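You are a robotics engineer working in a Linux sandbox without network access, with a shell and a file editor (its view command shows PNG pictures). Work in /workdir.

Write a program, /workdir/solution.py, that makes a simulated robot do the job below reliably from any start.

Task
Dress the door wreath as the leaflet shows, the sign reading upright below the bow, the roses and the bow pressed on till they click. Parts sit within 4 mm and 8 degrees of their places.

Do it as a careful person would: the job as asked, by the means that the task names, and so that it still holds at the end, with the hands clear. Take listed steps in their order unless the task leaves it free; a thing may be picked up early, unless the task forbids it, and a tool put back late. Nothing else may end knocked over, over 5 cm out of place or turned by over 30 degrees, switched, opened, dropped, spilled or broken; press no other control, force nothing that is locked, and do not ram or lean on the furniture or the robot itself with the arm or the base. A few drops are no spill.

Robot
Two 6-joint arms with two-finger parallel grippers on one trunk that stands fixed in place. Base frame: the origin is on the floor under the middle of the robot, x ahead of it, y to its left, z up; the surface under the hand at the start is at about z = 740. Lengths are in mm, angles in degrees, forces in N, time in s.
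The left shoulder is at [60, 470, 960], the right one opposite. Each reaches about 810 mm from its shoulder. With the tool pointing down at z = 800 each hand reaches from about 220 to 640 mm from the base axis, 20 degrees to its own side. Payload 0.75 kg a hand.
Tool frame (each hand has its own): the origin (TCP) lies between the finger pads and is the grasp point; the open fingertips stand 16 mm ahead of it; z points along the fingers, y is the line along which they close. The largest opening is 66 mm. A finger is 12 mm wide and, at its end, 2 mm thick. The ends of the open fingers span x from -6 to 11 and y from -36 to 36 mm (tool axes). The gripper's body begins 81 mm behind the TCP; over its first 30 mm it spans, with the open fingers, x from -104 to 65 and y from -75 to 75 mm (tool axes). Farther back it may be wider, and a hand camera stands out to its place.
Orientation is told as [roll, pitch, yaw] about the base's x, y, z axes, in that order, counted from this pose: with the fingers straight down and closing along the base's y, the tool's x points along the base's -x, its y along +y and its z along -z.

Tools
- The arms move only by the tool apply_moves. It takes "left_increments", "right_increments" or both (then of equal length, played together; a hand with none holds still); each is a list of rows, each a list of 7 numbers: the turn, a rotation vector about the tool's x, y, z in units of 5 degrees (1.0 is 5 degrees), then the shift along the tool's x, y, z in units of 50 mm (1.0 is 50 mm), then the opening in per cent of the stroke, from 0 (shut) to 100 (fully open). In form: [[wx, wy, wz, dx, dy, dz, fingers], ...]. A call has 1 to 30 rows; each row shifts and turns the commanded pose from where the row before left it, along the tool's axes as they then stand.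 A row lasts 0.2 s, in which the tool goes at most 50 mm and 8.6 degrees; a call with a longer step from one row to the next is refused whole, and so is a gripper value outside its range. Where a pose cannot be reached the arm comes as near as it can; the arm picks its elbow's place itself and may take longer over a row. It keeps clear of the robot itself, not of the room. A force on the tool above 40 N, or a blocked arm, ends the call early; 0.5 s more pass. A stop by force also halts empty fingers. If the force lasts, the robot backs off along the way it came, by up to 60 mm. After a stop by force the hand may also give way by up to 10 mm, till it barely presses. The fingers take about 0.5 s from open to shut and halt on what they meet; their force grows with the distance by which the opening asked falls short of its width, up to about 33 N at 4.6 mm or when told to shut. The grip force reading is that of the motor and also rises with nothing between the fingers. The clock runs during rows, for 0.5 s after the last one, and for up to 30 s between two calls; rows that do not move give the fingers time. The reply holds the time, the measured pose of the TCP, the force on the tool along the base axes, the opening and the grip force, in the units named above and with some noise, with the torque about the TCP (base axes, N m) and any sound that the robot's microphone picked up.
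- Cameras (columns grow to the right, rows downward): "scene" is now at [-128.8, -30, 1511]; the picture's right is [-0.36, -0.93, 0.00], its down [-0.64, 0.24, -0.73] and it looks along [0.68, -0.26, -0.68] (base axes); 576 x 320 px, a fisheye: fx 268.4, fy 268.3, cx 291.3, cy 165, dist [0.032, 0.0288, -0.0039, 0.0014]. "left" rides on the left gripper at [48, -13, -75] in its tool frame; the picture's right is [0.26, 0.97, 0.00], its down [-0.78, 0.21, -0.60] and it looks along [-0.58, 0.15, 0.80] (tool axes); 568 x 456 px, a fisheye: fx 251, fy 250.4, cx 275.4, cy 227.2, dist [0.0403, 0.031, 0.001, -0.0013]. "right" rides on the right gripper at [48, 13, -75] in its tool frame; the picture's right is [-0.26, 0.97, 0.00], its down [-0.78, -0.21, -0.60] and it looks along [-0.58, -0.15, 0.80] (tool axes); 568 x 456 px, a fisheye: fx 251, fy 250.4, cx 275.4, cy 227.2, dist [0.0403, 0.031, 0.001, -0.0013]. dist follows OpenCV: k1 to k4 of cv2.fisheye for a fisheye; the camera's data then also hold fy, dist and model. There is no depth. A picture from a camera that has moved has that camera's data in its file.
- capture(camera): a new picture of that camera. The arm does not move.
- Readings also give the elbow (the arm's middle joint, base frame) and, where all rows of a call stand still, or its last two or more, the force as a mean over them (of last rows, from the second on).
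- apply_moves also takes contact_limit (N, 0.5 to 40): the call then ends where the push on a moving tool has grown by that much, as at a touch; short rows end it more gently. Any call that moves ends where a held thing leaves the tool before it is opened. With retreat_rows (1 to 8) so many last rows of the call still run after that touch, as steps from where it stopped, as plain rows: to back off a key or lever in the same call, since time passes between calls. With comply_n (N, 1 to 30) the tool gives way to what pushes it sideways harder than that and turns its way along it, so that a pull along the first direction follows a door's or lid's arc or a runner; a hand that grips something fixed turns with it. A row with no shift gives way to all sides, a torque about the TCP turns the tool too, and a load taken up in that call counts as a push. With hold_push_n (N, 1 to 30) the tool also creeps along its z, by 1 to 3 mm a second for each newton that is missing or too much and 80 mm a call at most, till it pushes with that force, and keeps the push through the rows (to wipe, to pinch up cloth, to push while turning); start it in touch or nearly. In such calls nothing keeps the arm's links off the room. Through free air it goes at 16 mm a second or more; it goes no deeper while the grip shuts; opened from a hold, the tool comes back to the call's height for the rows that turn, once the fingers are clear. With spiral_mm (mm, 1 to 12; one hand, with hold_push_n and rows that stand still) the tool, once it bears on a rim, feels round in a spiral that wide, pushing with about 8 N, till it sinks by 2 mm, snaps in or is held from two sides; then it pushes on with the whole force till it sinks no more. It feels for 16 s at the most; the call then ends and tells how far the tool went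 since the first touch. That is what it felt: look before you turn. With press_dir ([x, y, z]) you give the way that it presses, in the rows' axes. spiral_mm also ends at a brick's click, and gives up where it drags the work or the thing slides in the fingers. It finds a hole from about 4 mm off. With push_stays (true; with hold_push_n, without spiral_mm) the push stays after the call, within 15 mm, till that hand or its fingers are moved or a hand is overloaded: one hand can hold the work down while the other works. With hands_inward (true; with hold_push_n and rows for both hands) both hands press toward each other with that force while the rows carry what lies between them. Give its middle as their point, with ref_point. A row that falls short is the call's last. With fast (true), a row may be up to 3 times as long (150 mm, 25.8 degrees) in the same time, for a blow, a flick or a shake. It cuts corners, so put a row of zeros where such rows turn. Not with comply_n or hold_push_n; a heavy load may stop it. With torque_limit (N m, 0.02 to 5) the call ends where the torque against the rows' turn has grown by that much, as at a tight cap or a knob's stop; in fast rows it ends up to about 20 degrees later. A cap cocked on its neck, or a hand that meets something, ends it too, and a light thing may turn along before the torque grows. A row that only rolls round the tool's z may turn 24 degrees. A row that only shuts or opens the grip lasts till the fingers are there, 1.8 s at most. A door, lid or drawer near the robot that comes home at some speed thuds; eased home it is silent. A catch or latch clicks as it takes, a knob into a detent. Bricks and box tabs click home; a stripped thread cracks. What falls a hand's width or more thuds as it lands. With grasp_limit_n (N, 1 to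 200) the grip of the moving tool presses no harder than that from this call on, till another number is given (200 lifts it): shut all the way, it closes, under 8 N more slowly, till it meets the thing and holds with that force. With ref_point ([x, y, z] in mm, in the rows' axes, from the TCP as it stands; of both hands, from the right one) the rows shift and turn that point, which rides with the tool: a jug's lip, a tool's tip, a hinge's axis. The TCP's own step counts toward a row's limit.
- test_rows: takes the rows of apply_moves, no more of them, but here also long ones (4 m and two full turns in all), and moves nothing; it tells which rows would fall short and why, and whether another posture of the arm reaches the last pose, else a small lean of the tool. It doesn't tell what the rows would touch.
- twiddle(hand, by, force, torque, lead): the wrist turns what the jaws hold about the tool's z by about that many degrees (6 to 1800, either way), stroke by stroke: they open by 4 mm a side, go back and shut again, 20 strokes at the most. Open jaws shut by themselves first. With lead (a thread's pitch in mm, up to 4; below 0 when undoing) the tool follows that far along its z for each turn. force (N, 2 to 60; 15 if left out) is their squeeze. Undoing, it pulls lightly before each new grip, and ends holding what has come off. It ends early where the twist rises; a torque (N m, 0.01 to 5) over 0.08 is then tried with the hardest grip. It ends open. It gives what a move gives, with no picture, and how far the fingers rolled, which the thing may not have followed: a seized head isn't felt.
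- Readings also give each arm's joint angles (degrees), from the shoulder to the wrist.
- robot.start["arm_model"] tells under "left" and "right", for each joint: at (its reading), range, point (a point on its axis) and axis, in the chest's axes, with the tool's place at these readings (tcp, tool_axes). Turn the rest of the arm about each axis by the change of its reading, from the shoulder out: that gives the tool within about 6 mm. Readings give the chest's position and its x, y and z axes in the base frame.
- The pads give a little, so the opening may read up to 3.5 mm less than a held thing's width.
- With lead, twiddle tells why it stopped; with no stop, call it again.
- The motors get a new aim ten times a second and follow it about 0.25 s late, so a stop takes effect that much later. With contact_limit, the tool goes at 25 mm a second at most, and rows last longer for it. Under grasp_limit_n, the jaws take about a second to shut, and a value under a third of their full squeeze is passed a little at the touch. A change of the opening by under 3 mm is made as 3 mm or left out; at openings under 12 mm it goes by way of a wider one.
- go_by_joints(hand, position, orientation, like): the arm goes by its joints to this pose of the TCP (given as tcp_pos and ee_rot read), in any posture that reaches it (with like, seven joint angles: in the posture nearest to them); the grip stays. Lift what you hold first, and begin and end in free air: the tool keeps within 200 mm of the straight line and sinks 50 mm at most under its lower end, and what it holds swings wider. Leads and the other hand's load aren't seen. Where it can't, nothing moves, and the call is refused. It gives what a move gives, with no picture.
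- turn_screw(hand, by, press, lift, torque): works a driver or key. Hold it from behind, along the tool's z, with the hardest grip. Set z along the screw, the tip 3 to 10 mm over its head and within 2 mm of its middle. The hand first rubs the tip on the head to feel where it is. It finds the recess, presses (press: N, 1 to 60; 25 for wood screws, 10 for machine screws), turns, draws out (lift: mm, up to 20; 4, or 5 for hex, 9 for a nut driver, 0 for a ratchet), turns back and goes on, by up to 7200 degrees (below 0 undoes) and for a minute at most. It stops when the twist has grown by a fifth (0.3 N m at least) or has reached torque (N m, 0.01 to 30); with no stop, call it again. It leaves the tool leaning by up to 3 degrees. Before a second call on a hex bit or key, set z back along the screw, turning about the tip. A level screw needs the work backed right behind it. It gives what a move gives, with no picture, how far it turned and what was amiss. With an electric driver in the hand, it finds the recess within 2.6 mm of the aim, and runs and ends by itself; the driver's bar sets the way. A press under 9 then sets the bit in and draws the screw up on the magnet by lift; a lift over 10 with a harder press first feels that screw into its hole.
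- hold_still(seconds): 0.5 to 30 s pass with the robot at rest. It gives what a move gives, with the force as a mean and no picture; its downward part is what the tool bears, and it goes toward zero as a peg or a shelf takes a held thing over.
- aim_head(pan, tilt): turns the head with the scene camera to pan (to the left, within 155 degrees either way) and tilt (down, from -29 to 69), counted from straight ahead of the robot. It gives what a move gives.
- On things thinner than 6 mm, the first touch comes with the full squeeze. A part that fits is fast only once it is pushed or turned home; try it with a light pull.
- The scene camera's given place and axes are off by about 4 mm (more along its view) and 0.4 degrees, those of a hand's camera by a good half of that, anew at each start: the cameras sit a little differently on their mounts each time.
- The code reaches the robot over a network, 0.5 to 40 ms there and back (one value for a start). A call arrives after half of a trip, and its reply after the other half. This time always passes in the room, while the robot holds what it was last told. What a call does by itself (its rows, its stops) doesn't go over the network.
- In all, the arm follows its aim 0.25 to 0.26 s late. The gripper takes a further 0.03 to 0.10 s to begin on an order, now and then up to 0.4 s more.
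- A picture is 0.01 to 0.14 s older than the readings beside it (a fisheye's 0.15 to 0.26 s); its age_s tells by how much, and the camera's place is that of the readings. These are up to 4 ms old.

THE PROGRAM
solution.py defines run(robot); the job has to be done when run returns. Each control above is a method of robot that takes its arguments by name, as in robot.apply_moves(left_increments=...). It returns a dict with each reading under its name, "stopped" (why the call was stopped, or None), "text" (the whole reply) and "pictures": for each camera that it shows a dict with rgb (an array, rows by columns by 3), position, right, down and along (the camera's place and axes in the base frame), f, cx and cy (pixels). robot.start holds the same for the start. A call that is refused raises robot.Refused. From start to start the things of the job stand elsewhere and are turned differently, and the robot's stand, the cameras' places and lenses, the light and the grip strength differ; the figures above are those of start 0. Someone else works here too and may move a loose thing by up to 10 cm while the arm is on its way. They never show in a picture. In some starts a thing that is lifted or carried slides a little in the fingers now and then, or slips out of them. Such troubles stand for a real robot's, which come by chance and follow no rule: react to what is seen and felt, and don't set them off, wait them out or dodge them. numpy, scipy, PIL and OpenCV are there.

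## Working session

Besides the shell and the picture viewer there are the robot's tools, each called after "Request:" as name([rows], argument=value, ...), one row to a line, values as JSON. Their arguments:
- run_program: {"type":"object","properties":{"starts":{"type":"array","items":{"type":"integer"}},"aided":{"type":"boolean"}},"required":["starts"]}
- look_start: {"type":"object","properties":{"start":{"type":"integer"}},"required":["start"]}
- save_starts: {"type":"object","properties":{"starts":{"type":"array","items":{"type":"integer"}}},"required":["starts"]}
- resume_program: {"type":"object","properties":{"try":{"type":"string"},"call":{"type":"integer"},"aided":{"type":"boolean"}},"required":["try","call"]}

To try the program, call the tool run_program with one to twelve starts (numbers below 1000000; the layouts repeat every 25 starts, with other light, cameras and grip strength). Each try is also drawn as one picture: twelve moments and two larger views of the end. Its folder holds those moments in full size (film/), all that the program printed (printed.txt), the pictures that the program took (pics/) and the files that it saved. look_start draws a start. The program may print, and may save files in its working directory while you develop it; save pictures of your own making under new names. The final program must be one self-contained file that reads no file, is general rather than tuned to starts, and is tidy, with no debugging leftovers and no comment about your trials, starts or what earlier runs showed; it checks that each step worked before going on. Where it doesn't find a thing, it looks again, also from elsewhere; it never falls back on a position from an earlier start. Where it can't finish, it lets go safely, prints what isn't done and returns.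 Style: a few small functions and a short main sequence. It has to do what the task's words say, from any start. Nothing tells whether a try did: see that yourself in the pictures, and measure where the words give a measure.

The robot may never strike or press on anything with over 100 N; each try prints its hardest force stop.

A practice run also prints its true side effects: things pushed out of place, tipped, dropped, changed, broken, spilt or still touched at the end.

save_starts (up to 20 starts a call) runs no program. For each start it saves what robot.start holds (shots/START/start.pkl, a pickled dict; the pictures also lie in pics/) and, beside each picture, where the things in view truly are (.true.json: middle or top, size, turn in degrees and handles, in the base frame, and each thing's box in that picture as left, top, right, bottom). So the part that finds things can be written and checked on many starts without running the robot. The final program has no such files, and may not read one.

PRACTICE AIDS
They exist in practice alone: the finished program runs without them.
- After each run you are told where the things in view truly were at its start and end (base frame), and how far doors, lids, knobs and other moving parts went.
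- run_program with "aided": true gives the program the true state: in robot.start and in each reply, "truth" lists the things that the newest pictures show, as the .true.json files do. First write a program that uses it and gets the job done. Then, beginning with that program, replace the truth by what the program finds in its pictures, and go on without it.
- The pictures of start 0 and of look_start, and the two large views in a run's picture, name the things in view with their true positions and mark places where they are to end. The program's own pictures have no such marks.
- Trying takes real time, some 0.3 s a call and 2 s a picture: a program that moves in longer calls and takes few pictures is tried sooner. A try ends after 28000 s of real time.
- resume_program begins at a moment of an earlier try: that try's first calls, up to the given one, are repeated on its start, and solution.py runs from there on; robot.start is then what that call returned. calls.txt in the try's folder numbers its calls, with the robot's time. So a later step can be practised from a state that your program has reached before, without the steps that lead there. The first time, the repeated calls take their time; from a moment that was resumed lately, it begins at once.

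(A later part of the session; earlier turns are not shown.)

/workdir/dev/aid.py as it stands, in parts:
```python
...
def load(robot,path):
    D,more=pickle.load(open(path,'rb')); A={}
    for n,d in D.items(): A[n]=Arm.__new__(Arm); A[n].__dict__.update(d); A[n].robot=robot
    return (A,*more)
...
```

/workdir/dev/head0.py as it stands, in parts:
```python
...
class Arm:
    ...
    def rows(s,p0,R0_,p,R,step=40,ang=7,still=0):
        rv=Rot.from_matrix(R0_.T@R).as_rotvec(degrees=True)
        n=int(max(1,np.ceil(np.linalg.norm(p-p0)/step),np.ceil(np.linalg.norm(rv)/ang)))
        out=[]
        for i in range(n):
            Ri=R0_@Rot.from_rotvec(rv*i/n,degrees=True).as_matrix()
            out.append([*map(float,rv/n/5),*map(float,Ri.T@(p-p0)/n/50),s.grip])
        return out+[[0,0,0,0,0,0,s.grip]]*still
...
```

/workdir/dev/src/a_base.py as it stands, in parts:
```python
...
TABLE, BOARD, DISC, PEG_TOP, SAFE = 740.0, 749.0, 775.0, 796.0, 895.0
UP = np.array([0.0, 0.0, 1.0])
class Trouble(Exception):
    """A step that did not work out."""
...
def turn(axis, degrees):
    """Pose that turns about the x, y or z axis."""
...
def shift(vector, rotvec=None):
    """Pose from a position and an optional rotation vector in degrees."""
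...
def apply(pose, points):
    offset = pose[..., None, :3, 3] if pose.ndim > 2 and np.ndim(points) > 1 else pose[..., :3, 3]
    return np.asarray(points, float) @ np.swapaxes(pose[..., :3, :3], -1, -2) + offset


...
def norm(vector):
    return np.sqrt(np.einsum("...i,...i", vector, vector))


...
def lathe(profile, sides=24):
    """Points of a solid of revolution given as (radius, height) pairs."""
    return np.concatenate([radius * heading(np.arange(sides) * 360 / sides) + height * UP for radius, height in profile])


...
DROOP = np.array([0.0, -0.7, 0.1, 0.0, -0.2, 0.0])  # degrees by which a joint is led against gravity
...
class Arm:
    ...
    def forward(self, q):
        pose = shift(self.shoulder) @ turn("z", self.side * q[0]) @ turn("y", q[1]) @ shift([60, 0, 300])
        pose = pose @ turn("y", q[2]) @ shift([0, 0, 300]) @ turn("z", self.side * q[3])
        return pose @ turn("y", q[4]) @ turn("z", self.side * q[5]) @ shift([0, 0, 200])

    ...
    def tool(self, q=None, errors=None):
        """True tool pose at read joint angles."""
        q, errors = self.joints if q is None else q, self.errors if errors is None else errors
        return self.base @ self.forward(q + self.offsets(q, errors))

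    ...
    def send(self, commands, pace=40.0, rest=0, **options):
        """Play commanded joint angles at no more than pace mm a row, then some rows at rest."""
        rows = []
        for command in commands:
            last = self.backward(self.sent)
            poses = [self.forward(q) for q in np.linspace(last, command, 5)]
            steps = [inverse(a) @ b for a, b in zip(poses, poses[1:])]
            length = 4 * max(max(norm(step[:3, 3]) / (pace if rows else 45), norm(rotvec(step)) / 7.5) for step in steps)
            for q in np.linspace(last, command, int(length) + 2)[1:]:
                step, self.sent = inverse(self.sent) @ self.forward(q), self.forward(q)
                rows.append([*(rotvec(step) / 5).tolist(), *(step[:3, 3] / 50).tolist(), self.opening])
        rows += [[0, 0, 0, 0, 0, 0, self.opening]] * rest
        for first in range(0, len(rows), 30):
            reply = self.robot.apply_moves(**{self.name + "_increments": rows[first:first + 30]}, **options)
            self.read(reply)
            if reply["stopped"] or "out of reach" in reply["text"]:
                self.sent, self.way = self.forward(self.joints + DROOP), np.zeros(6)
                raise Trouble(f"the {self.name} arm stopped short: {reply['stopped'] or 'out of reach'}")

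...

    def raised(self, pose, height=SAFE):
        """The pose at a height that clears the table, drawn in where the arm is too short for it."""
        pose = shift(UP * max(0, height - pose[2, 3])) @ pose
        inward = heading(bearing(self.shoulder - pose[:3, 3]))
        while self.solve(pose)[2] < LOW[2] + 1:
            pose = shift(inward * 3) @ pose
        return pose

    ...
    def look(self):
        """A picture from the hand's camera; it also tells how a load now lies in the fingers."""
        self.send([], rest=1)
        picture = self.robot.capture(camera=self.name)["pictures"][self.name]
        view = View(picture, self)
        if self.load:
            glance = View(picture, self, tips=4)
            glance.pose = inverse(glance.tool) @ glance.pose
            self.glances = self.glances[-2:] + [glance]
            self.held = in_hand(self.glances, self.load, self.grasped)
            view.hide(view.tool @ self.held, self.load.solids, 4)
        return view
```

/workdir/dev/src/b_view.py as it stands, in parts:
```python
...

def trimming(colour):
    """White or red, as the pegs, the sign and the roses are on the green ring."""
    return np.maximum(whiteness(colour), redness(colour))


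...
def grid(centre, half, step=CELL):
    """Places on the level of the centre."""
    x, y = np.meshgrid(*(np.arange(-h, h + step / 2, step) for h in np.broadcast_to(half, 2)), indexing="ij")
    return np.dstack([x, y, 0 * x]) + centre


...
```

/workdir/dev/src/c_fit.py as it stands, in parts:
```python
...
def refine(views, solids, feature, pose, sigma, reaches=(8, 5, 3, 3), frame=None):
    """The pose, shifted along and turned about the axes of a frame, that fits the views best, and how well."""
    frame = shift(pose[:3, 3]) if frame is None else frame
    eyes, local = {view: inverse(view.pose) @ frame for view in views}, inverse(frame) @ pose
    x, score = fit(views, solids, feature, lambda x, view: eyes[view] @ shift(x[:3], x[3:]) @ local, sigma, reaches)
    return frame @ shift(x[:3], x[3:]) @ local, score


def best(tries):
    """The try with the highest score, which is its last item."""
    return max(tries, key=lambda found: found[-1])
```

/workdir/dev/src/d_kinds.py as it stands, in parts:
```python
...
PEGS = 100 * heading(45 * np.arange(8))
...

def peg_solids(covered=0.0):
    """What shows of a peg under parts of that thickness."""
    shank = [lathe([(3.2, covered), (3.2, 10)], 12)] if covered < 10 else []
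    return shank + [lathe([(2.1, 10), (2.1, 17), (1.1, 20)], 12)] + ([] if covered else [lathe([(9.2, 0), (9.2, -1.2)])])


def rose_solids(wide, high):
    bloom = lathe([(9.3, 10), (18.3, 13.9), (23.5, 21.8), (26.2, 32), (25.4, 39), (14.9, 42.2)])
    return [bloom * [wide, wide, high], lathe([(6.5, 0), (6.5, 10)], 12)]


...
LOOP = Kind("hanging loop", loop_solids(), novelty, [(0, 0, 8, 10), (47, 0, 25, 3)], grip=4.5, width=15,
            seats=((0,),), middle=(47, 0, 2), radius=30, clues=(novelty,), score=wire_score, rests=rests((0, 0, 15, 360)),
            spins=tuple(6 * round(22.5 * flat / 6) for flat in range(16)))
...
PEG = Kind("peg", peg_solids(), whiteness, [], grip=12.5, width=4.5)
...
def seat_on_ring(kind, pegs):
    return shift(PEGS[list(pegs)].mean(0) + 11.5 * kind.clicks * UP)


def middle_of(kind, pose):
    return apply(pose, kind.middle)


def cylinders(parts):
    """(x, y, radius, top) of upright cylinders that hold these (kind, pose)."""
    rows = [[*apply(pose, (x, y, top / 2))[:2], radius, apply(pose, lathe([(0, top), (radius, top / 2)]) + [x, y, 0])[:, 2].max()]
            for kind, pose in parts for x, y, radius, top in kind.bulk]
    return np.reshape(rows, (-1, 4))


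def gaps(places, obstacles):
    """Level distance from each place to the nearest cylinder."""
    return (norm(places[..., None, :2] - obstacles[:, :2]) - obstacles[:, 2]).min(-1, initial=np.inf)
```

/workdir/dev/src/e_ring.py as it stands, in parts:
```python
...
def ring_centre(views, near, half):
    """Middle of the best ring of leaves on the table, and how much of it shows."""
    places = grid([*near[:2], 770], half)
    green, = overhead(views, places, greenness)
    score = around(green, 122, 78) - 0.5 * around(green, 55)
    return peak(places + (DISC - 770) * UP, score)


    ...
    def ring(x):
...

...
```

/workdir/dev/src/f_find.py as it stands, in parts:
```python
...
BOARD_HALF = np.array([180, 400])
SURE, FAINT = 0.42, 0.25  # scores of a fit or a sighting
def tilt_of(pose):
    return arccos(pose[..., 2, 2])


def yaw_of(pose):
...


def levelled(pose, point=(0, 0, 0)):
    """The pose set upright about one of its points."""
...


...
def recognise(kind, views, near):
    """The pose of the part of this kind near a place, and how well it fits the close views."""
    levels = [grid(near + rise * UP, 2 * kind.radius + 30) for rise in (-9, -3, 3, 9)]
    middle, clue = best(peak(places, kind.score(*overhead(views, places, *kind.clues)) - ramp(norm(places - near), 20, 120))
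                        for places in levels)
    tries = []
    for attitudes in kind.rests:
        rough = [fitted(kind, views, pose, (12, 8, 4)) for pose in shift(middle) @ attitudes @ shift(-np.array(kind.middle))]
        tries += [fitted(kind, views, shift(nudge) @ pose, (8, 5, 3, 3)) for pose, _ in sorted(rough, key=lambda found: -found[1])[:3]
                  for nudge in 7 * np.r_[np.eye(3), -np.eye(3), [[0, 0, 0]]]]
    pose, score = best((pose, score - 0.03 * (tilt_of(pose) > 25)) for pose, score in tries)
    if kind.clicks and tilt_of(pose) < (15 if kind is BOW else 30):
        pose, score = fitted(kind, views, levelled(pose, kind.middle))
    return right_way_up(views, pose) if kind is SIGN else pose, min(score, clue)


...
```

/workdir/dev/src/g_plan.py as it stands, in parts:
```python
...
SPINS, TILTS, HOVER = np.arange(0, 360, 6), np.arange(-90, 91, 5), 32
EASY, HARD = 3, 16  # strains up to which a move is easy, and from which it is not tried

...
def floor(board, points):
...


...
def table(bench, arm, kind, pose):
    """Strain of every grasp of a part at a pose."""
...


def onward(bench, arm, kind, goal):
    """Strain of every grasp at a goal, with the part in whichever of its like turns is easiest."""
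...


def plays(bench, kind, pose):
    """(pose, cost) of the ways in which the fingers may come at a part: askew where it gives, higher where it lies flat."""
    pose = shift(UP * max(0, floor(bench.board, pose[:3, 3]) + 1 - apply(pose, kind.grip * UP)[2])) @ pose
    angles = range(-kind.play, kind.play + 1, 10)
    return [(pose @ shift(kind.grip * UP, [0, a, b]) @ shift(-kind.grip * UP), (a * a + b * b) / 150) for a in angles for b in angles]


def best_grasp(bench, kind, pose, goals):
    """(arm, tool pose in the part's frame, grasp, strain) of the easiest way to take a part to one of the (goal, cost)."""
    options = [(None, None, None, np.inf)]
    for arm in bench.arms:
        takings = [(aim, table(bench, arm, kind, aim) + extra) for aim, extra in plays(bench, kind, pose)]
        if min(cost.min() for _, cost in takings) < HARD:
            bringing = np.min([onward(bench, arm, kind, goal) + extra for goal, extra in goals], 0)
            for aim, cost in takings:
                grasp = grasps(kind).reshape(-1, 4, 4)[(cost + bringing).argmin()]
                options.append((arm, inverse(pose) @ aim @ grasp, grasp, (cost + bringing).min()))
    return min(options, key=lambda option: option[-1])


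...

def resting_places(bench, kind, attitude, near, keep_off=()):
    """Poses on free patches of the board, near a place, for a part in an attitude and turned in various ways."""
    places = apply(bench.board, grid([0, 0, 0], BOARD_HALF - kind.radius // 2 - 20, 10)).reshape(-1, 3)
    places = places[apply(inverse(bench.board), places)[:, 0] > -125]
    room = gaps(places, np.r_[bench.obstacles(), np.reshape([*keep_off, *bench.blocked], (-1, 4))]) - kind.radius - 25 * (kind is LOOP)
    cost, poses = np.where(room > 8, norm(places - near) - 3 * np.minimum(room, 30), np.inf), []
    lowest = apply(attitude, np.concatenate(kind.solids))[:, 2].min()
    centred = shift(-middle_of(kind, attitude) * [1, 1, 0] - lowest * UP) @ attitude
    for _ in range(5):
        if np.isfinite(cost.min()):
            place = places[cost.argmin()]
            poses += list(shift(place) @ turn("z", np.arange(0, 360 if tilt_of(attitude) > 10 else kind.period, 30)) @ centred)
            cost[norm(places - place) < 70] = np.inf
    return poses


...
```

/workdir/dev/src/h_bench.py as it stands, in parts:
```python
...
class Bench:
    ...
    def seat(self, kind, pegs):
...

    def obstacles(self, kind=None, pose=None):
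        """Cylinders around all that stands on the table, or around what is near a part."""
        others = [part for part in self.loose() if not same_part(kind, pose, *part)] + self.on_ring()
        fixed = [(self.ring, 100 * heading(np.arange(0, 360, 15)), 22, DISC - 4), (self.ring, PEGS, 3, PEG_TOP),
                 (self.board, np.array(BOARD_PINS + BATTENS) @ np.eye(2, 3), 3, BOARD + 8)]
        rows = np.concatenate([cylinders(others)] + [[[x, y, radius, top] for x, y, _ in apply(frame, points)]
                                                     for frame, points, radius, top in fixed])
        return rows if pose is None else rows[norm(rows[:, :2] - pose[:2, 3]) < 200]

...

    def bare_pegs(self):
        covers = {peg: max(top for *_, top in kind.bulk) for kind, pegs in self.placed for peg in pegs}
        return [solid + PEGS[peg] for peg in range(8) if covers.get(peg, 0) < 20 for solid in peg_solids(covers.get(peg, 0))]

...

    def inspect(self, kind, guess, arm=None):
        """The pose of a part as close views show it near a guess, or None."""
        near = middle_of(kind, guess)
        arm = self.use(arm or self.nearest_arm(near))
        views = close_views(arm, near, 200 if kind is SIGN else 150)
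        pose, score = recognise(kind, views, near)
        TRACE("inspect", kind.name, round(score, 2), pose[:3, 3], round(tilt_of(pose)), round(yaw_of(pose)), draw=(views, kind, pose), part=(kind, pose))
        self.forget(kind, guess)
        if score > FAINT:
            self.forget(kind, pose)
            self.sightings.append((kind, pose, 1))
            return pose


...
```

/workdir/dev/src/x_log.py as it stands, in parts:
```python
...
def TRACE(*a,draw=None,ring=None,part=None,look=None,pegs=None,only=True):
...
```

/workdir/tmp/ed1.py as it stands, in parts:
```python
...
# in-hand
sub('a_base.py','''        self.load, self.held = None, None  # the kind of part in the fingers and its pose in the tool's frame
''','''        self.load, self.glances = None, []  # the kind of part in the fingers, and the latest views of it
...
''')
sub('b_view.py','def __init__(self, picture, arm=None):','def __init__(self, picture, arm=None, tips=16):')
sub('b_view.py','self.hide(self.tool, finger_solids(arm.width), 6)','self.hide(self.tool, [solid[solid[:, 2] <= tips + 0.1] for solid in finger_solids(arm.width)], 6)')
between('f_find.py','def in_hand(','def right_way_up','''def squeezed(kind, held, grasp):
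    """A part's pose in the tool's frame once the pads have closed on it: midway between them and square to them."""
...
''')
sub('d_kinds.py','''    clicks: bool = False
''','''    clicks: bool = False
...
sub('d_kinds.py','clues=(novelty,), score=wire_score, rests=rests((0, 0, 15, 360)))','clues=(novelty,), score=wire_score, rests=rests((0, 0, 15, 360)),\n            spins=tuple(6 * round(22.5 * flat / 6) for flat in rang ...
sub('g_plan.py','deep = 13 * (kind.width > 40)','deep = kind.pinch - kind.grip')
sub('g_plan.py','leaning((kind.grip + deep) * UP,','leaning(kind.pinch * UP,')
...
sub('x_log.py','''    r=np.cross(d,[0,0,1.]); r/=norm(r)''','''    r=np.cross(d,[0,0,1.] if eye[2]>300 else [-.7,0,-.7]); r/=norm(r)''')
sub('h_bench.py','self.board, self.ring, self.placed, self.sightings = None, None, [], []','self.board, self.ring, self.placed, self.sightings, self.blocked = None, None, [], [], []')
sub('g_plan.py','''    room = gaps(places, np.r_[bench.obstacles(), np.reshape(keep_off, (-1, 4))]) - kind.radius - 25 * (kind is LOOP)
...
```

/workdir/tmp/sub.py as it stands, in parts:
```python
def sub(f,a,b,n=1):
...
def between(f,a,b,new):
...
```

View /workdir/tmp/leaflet.png

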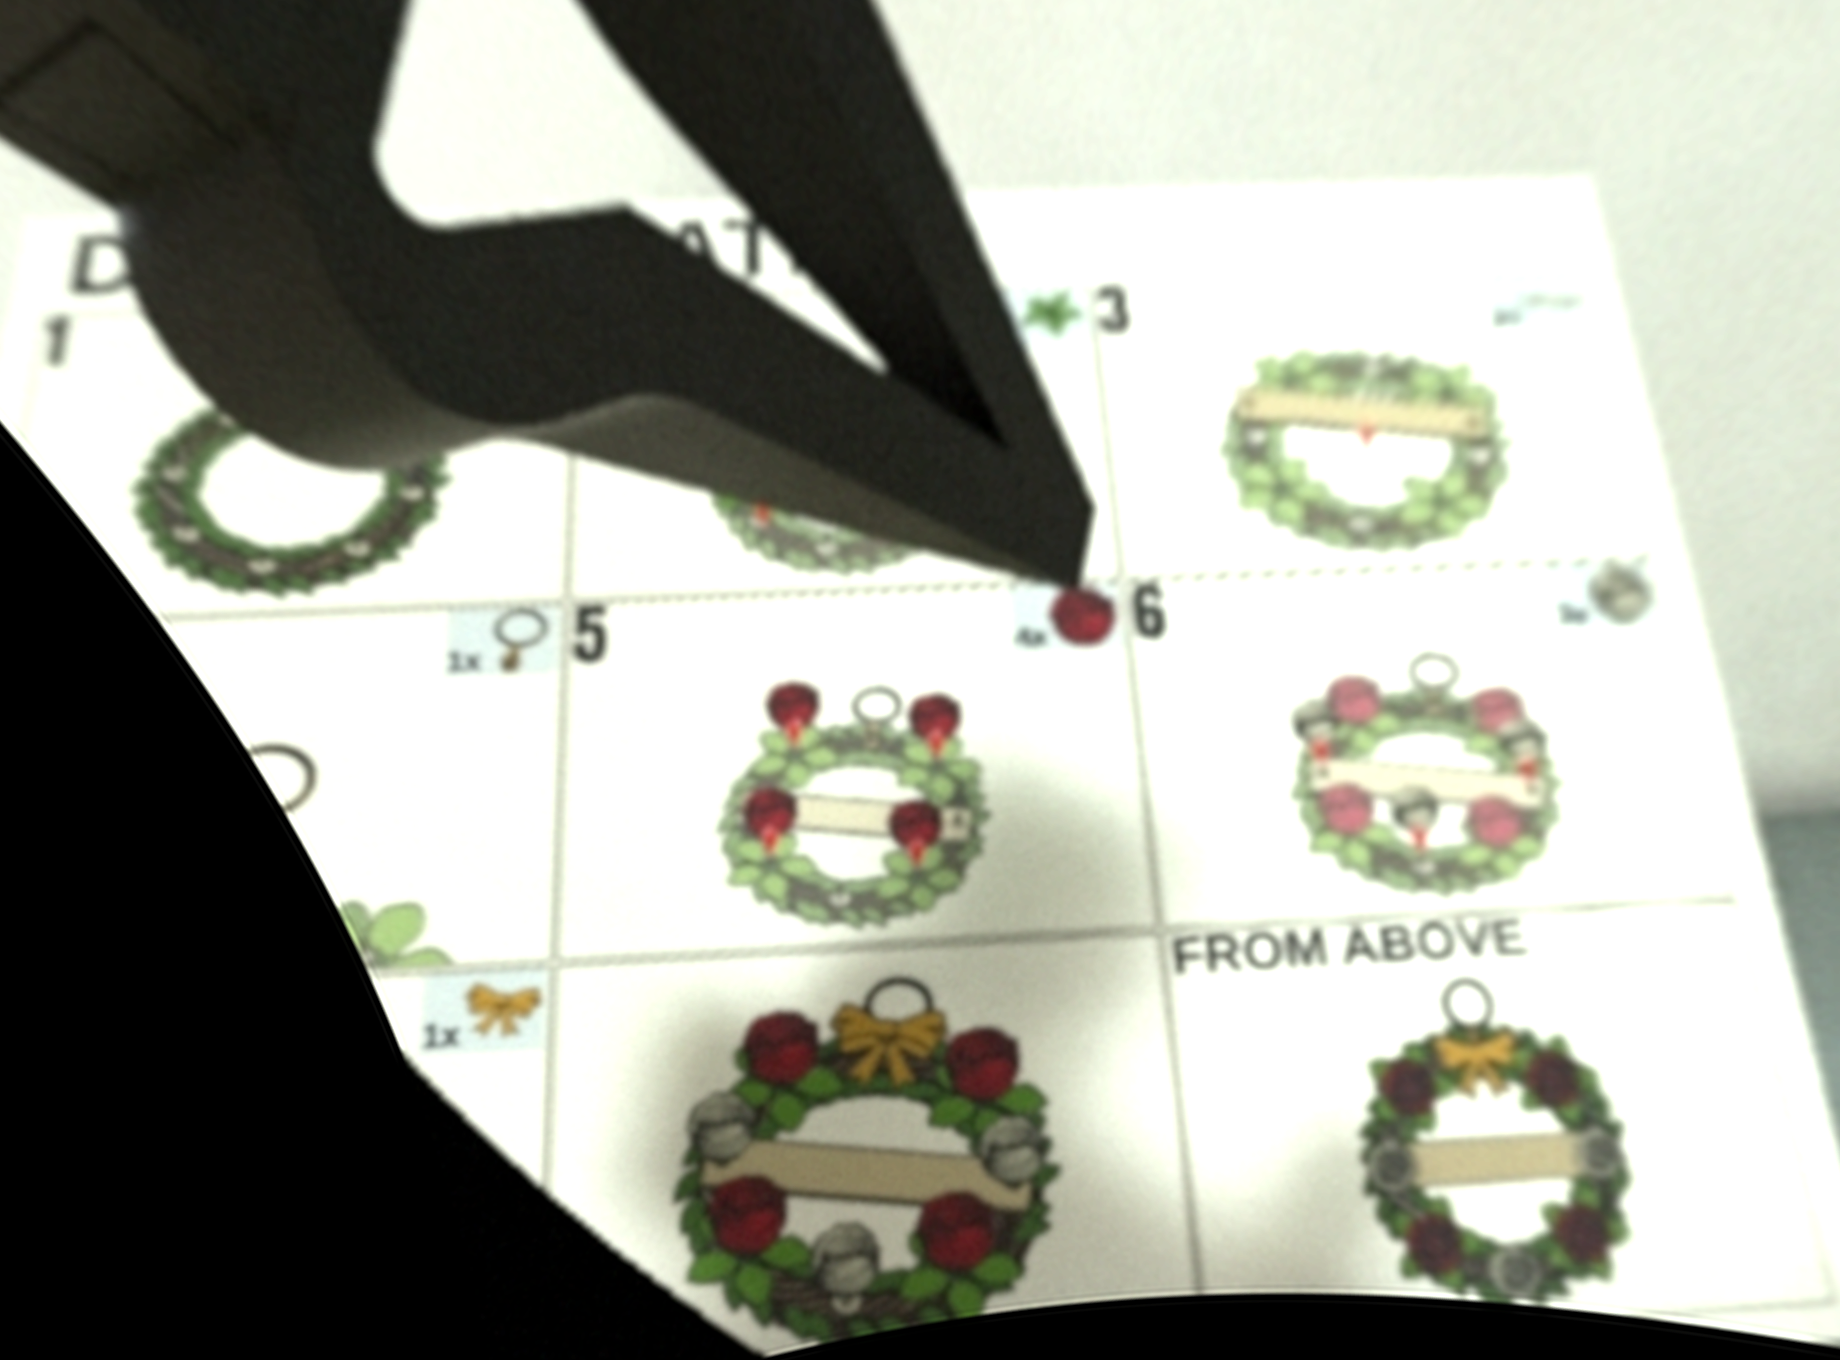

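View /workdir/tmp/a.png

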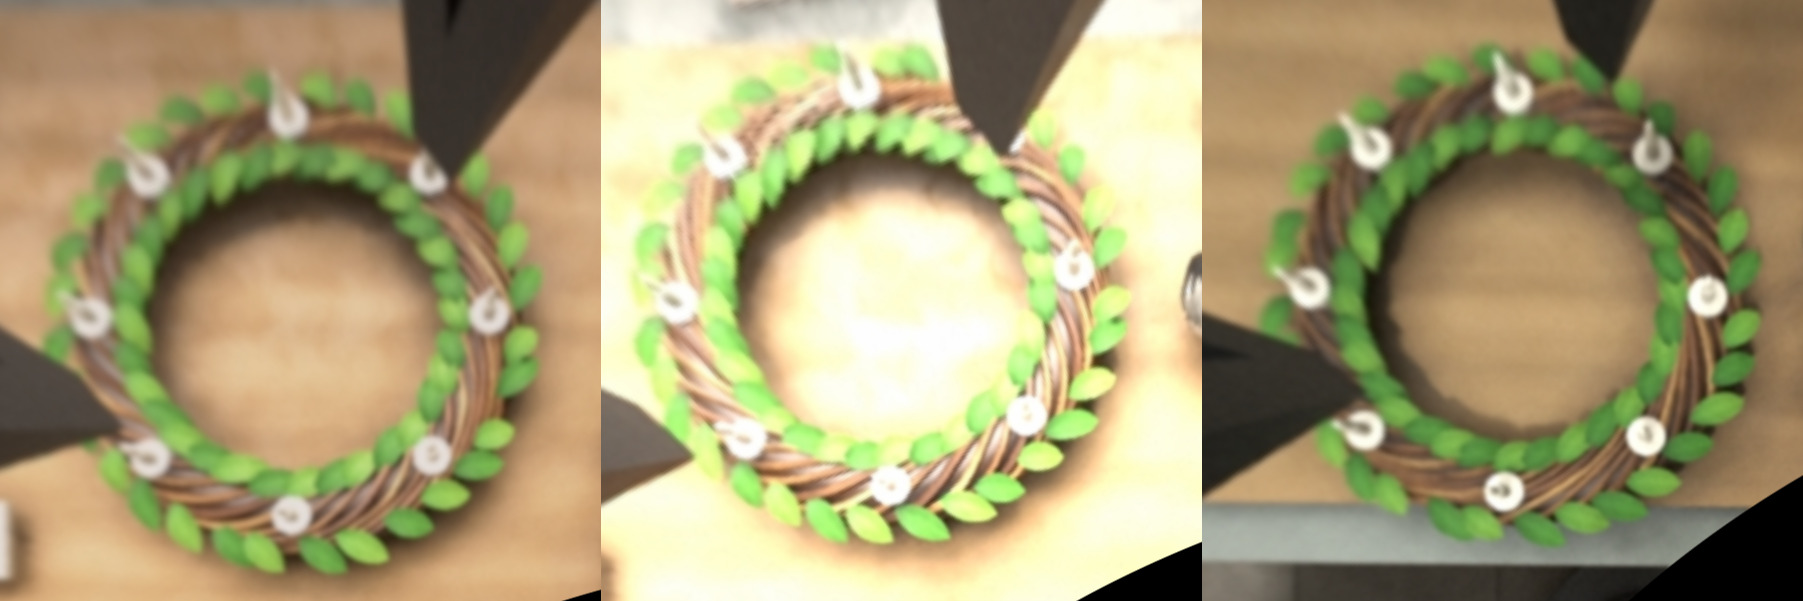

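```bash
cd /workdir; python3 - <<'E'
import sys; sys.path.insert(0,'/workdir/tmp')
from sub import *
# arm
sub('a_base.py','''            reply = self.robot.apply_moves(**{self.name + "_increments": rows[first:first + 30]}, **options)
''','''            try:
                reply = self.robot.apply_moves(**{self.name + "_increments": rows[first:first + 30]}, **options)
            except self.robot.Refused as refusal:
                reply = {**self.robot.hold_still(seconds=0.5), "stopped": str(refusal)}
''')
sub('a_base.py','''    def raised(self, pose''','''    def seek(self):
        """Sink with a light push; on a peg's tip, feel round till the hole is found."""
        with suppress(Trouble):
            self.send([], rest=3, hold_push_n=5, spiral_mm=4, press_dir=(-self.tool()[2, :3]).tolist())
        self.sent, self.way = self.forward(self.joints + DROOP), np.zeros(6)

    def holds(self):
        return self.load is not None and self.width > self.load.width / 2

    def raised(self, pose''')
sub('a_base.py','''        if self.load:
            glance =''','''        if self.load:
            if not self.holds():
                raise Trouble(f"the {self.load.name} has slipped out of the fingers")
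            glance =''')
# kinds
between('d_kinds.py','def peg_solids','def rose_solids','''def peg_solids():
    return [lathe([(3.2, 0), (3.2, 10)], 12), lathe([(2.1, 10), (2.1, 17), (1.1, 20)], 12), lathe([(9.2, 0), (9.2, -1.2)])]


''')
between('b_view.py','def trimming','def ink','')
between('h_bench.py','    def bare_pegs','    def inspect','''    def marks(self):
        """Solids on the ring, and the feature of each; of the loop only the eye stays put."""
        covered = {peg for _, pegs in self.placed for peg in pegs}
        marks = [(solid + PEGS[peg], whiteness) for peg in range(8) if peg not in covered for solid in PEG.solids]
        return tuple(zip(*marks, *((apply(seat_on_ring(kind, pegs), solid), kind.feature) for kind, pegs in self.placed
                                   for solid in kind.solids[:1 if kind is LOOP else None])))

    def follow_ring(self, views, least=FAINT):
        """Fit the ring's pose to the views; search for it where it is not at its last place."""
        marks = self.marks()

        def tried(place, yaw):
            return refine(views, *marks, shift([*place[:2], DISC]) @ turn("z", yaw), [5, 5, 1, 0.3, 0.3, 3], (12, 8, 5, 3, 3))

        pose, score = tried(self.ring[:3, 3], yaw_of(self.ring))
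        if score < SURE:
            place = ring_centre(views, self.ring[:3, 3], 150)[0]
            turns = range(-49, 50, 7) if self.placed else range(-21, 22, 7)
            pose, score = best([(pose, score + 0.05)] + [tried(place, yaw_of(self.ring) + angle) for angle in turns])
        TRACE("ring", round(score, 2), pose[:3, 3], round(yaw_of(pose), 1), (pose - self.ring)[:3, 3], ring=pose, draw=(views[-1:], marks[0], pose))
        if score < least:
            raise Trouble("the ring is not in sight")
        if score > FAINT:
            self.ring = pose

''')
sub('f_find.py','for rise in (-9, -3, 3, 9)]','for rise in (-9, -3, 3, 9, 17, 25)]')
# planning
sub('g_plan.py','EASY, HARD = 3, 16  # strains up to which a move is easy, and from which it is not tried','EASY, FAIR, HARD = 3, 8, 16  # bounds of strain')
sub('g_plan.py','''    pose = shift(UP * max(0, floor(''','''    pose = levelled(pose) if tilt_of(pose) < 7 else pose
    pose = shift(UP * max(0, floor(''')
sub('g_plan.py','if min(cost.min() for _, cost in takings) < HARD:','if min(cost.min() for _, cost in takings) < np.inf:')
between('g_plan.py','def resting_places',None,'''def resting_places(bench, kind, attitude, near, count, keep_off=()):
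    """Poses on free patches of the board near a place, for a part in an attitude and turned in various ways."""
    places = grid([20, 0, 0], BOARD_HALF - kind.radius // 2 - [40, 20], 15).reshape(-1, 3)
    places, poses = apply(bench.board, places), []
    obstacles = np.r_[bench.obstacles(kind, attitude, np.inf), [[*bench.ring[:2, 3], 100, DISC], *keep_off, *bench.blocked]]
    lowest = apply(attitude, np.concatenate(kind.solids))[:, 2].min()
    centred = shift(-middle_of(kind, attitude) * [1, 1, 0] - lowest * UP) @ attitude
    for turned in turn("z", np.arange(0, 360 if tilt_of(attitude) > 10 else kind.period, 30)) @ centred:
        room = np.min([gaps(places + [x, y, 0], obstacles) - radius for x, y, radius, _ in cylinders([(kind, turned)])], 0)
        cost = np.where(room > 8, norm(places - near) - 3 * np.minimum(room, 30), np.inf)
        for _ in range(count):
            if np.isfinite(cost.min()):
                poses.append(shift(places[cost.argmin()]) @ turned)
                cost[norm(places - places[cost.argmin()]) < 80] = np.inf
    return poses


def stopovers(bench, kind, attitude, pose, seat):
    """(resting place, cost of going on from there to a seat), near the middle and near the part's present pose."""
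    bringing = [onward(bench, arm, kind, seat) for arm in bench.arms]
    nears = np.array([330, seat[1, 3] / 3, BOARD]), pose[:3, 3] * [0.8, 1, 1]
    return [(place, 2 + min(HARD, *((table(bench, arm, kind, place) + cost).min() for arm, cost in zip(bench.arms, bringing))))
            for near in nears for place in resting_places(bench, kind, attitude, near, 3)]


''')
sub('h_bench.py','def obstacles(self, kind=None, pose=None):\n        """Cylinders around all that stands on the table, or around what is near a part."""','def obstacles(self, kind, pose, within=200):\n        """Cylinders around all else that stands near a part."""')
sub('h_bench.py','return rows if pose is None else rows[norm(rows[:, :2] - pose[:2, 3]) < 200]','return rows[norm(rows[:, :2] - pose[:2, 3]) < within]')
E
grep -n "obstacles(" dev/src/*.py | cut -c1-150
```

```text
dev/src/g_plan.py:49:    cost[allowed] = strain(bench, arm, kind, pose @ grasps(kind)[allowed], bench.obstacles(kind, pose))
dev/src/g_plan.py:83:    costs = np.array([strain(bench, arm, arm.load, goal @ turns @ inverse(arm.held), bench.obstacles(arm.load, goal)) + extra
dev/src/g_plan.py:93:    obstacles = np.r_[bench.obstacles(kind, attitude, np.inf), [[*bench.ring[:2, 3], 100, DISC], *keep_off, *bench.blocked]]
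dev/src/h_bench.py:43:    def obstacles(self, kind, pose, within=200):
```

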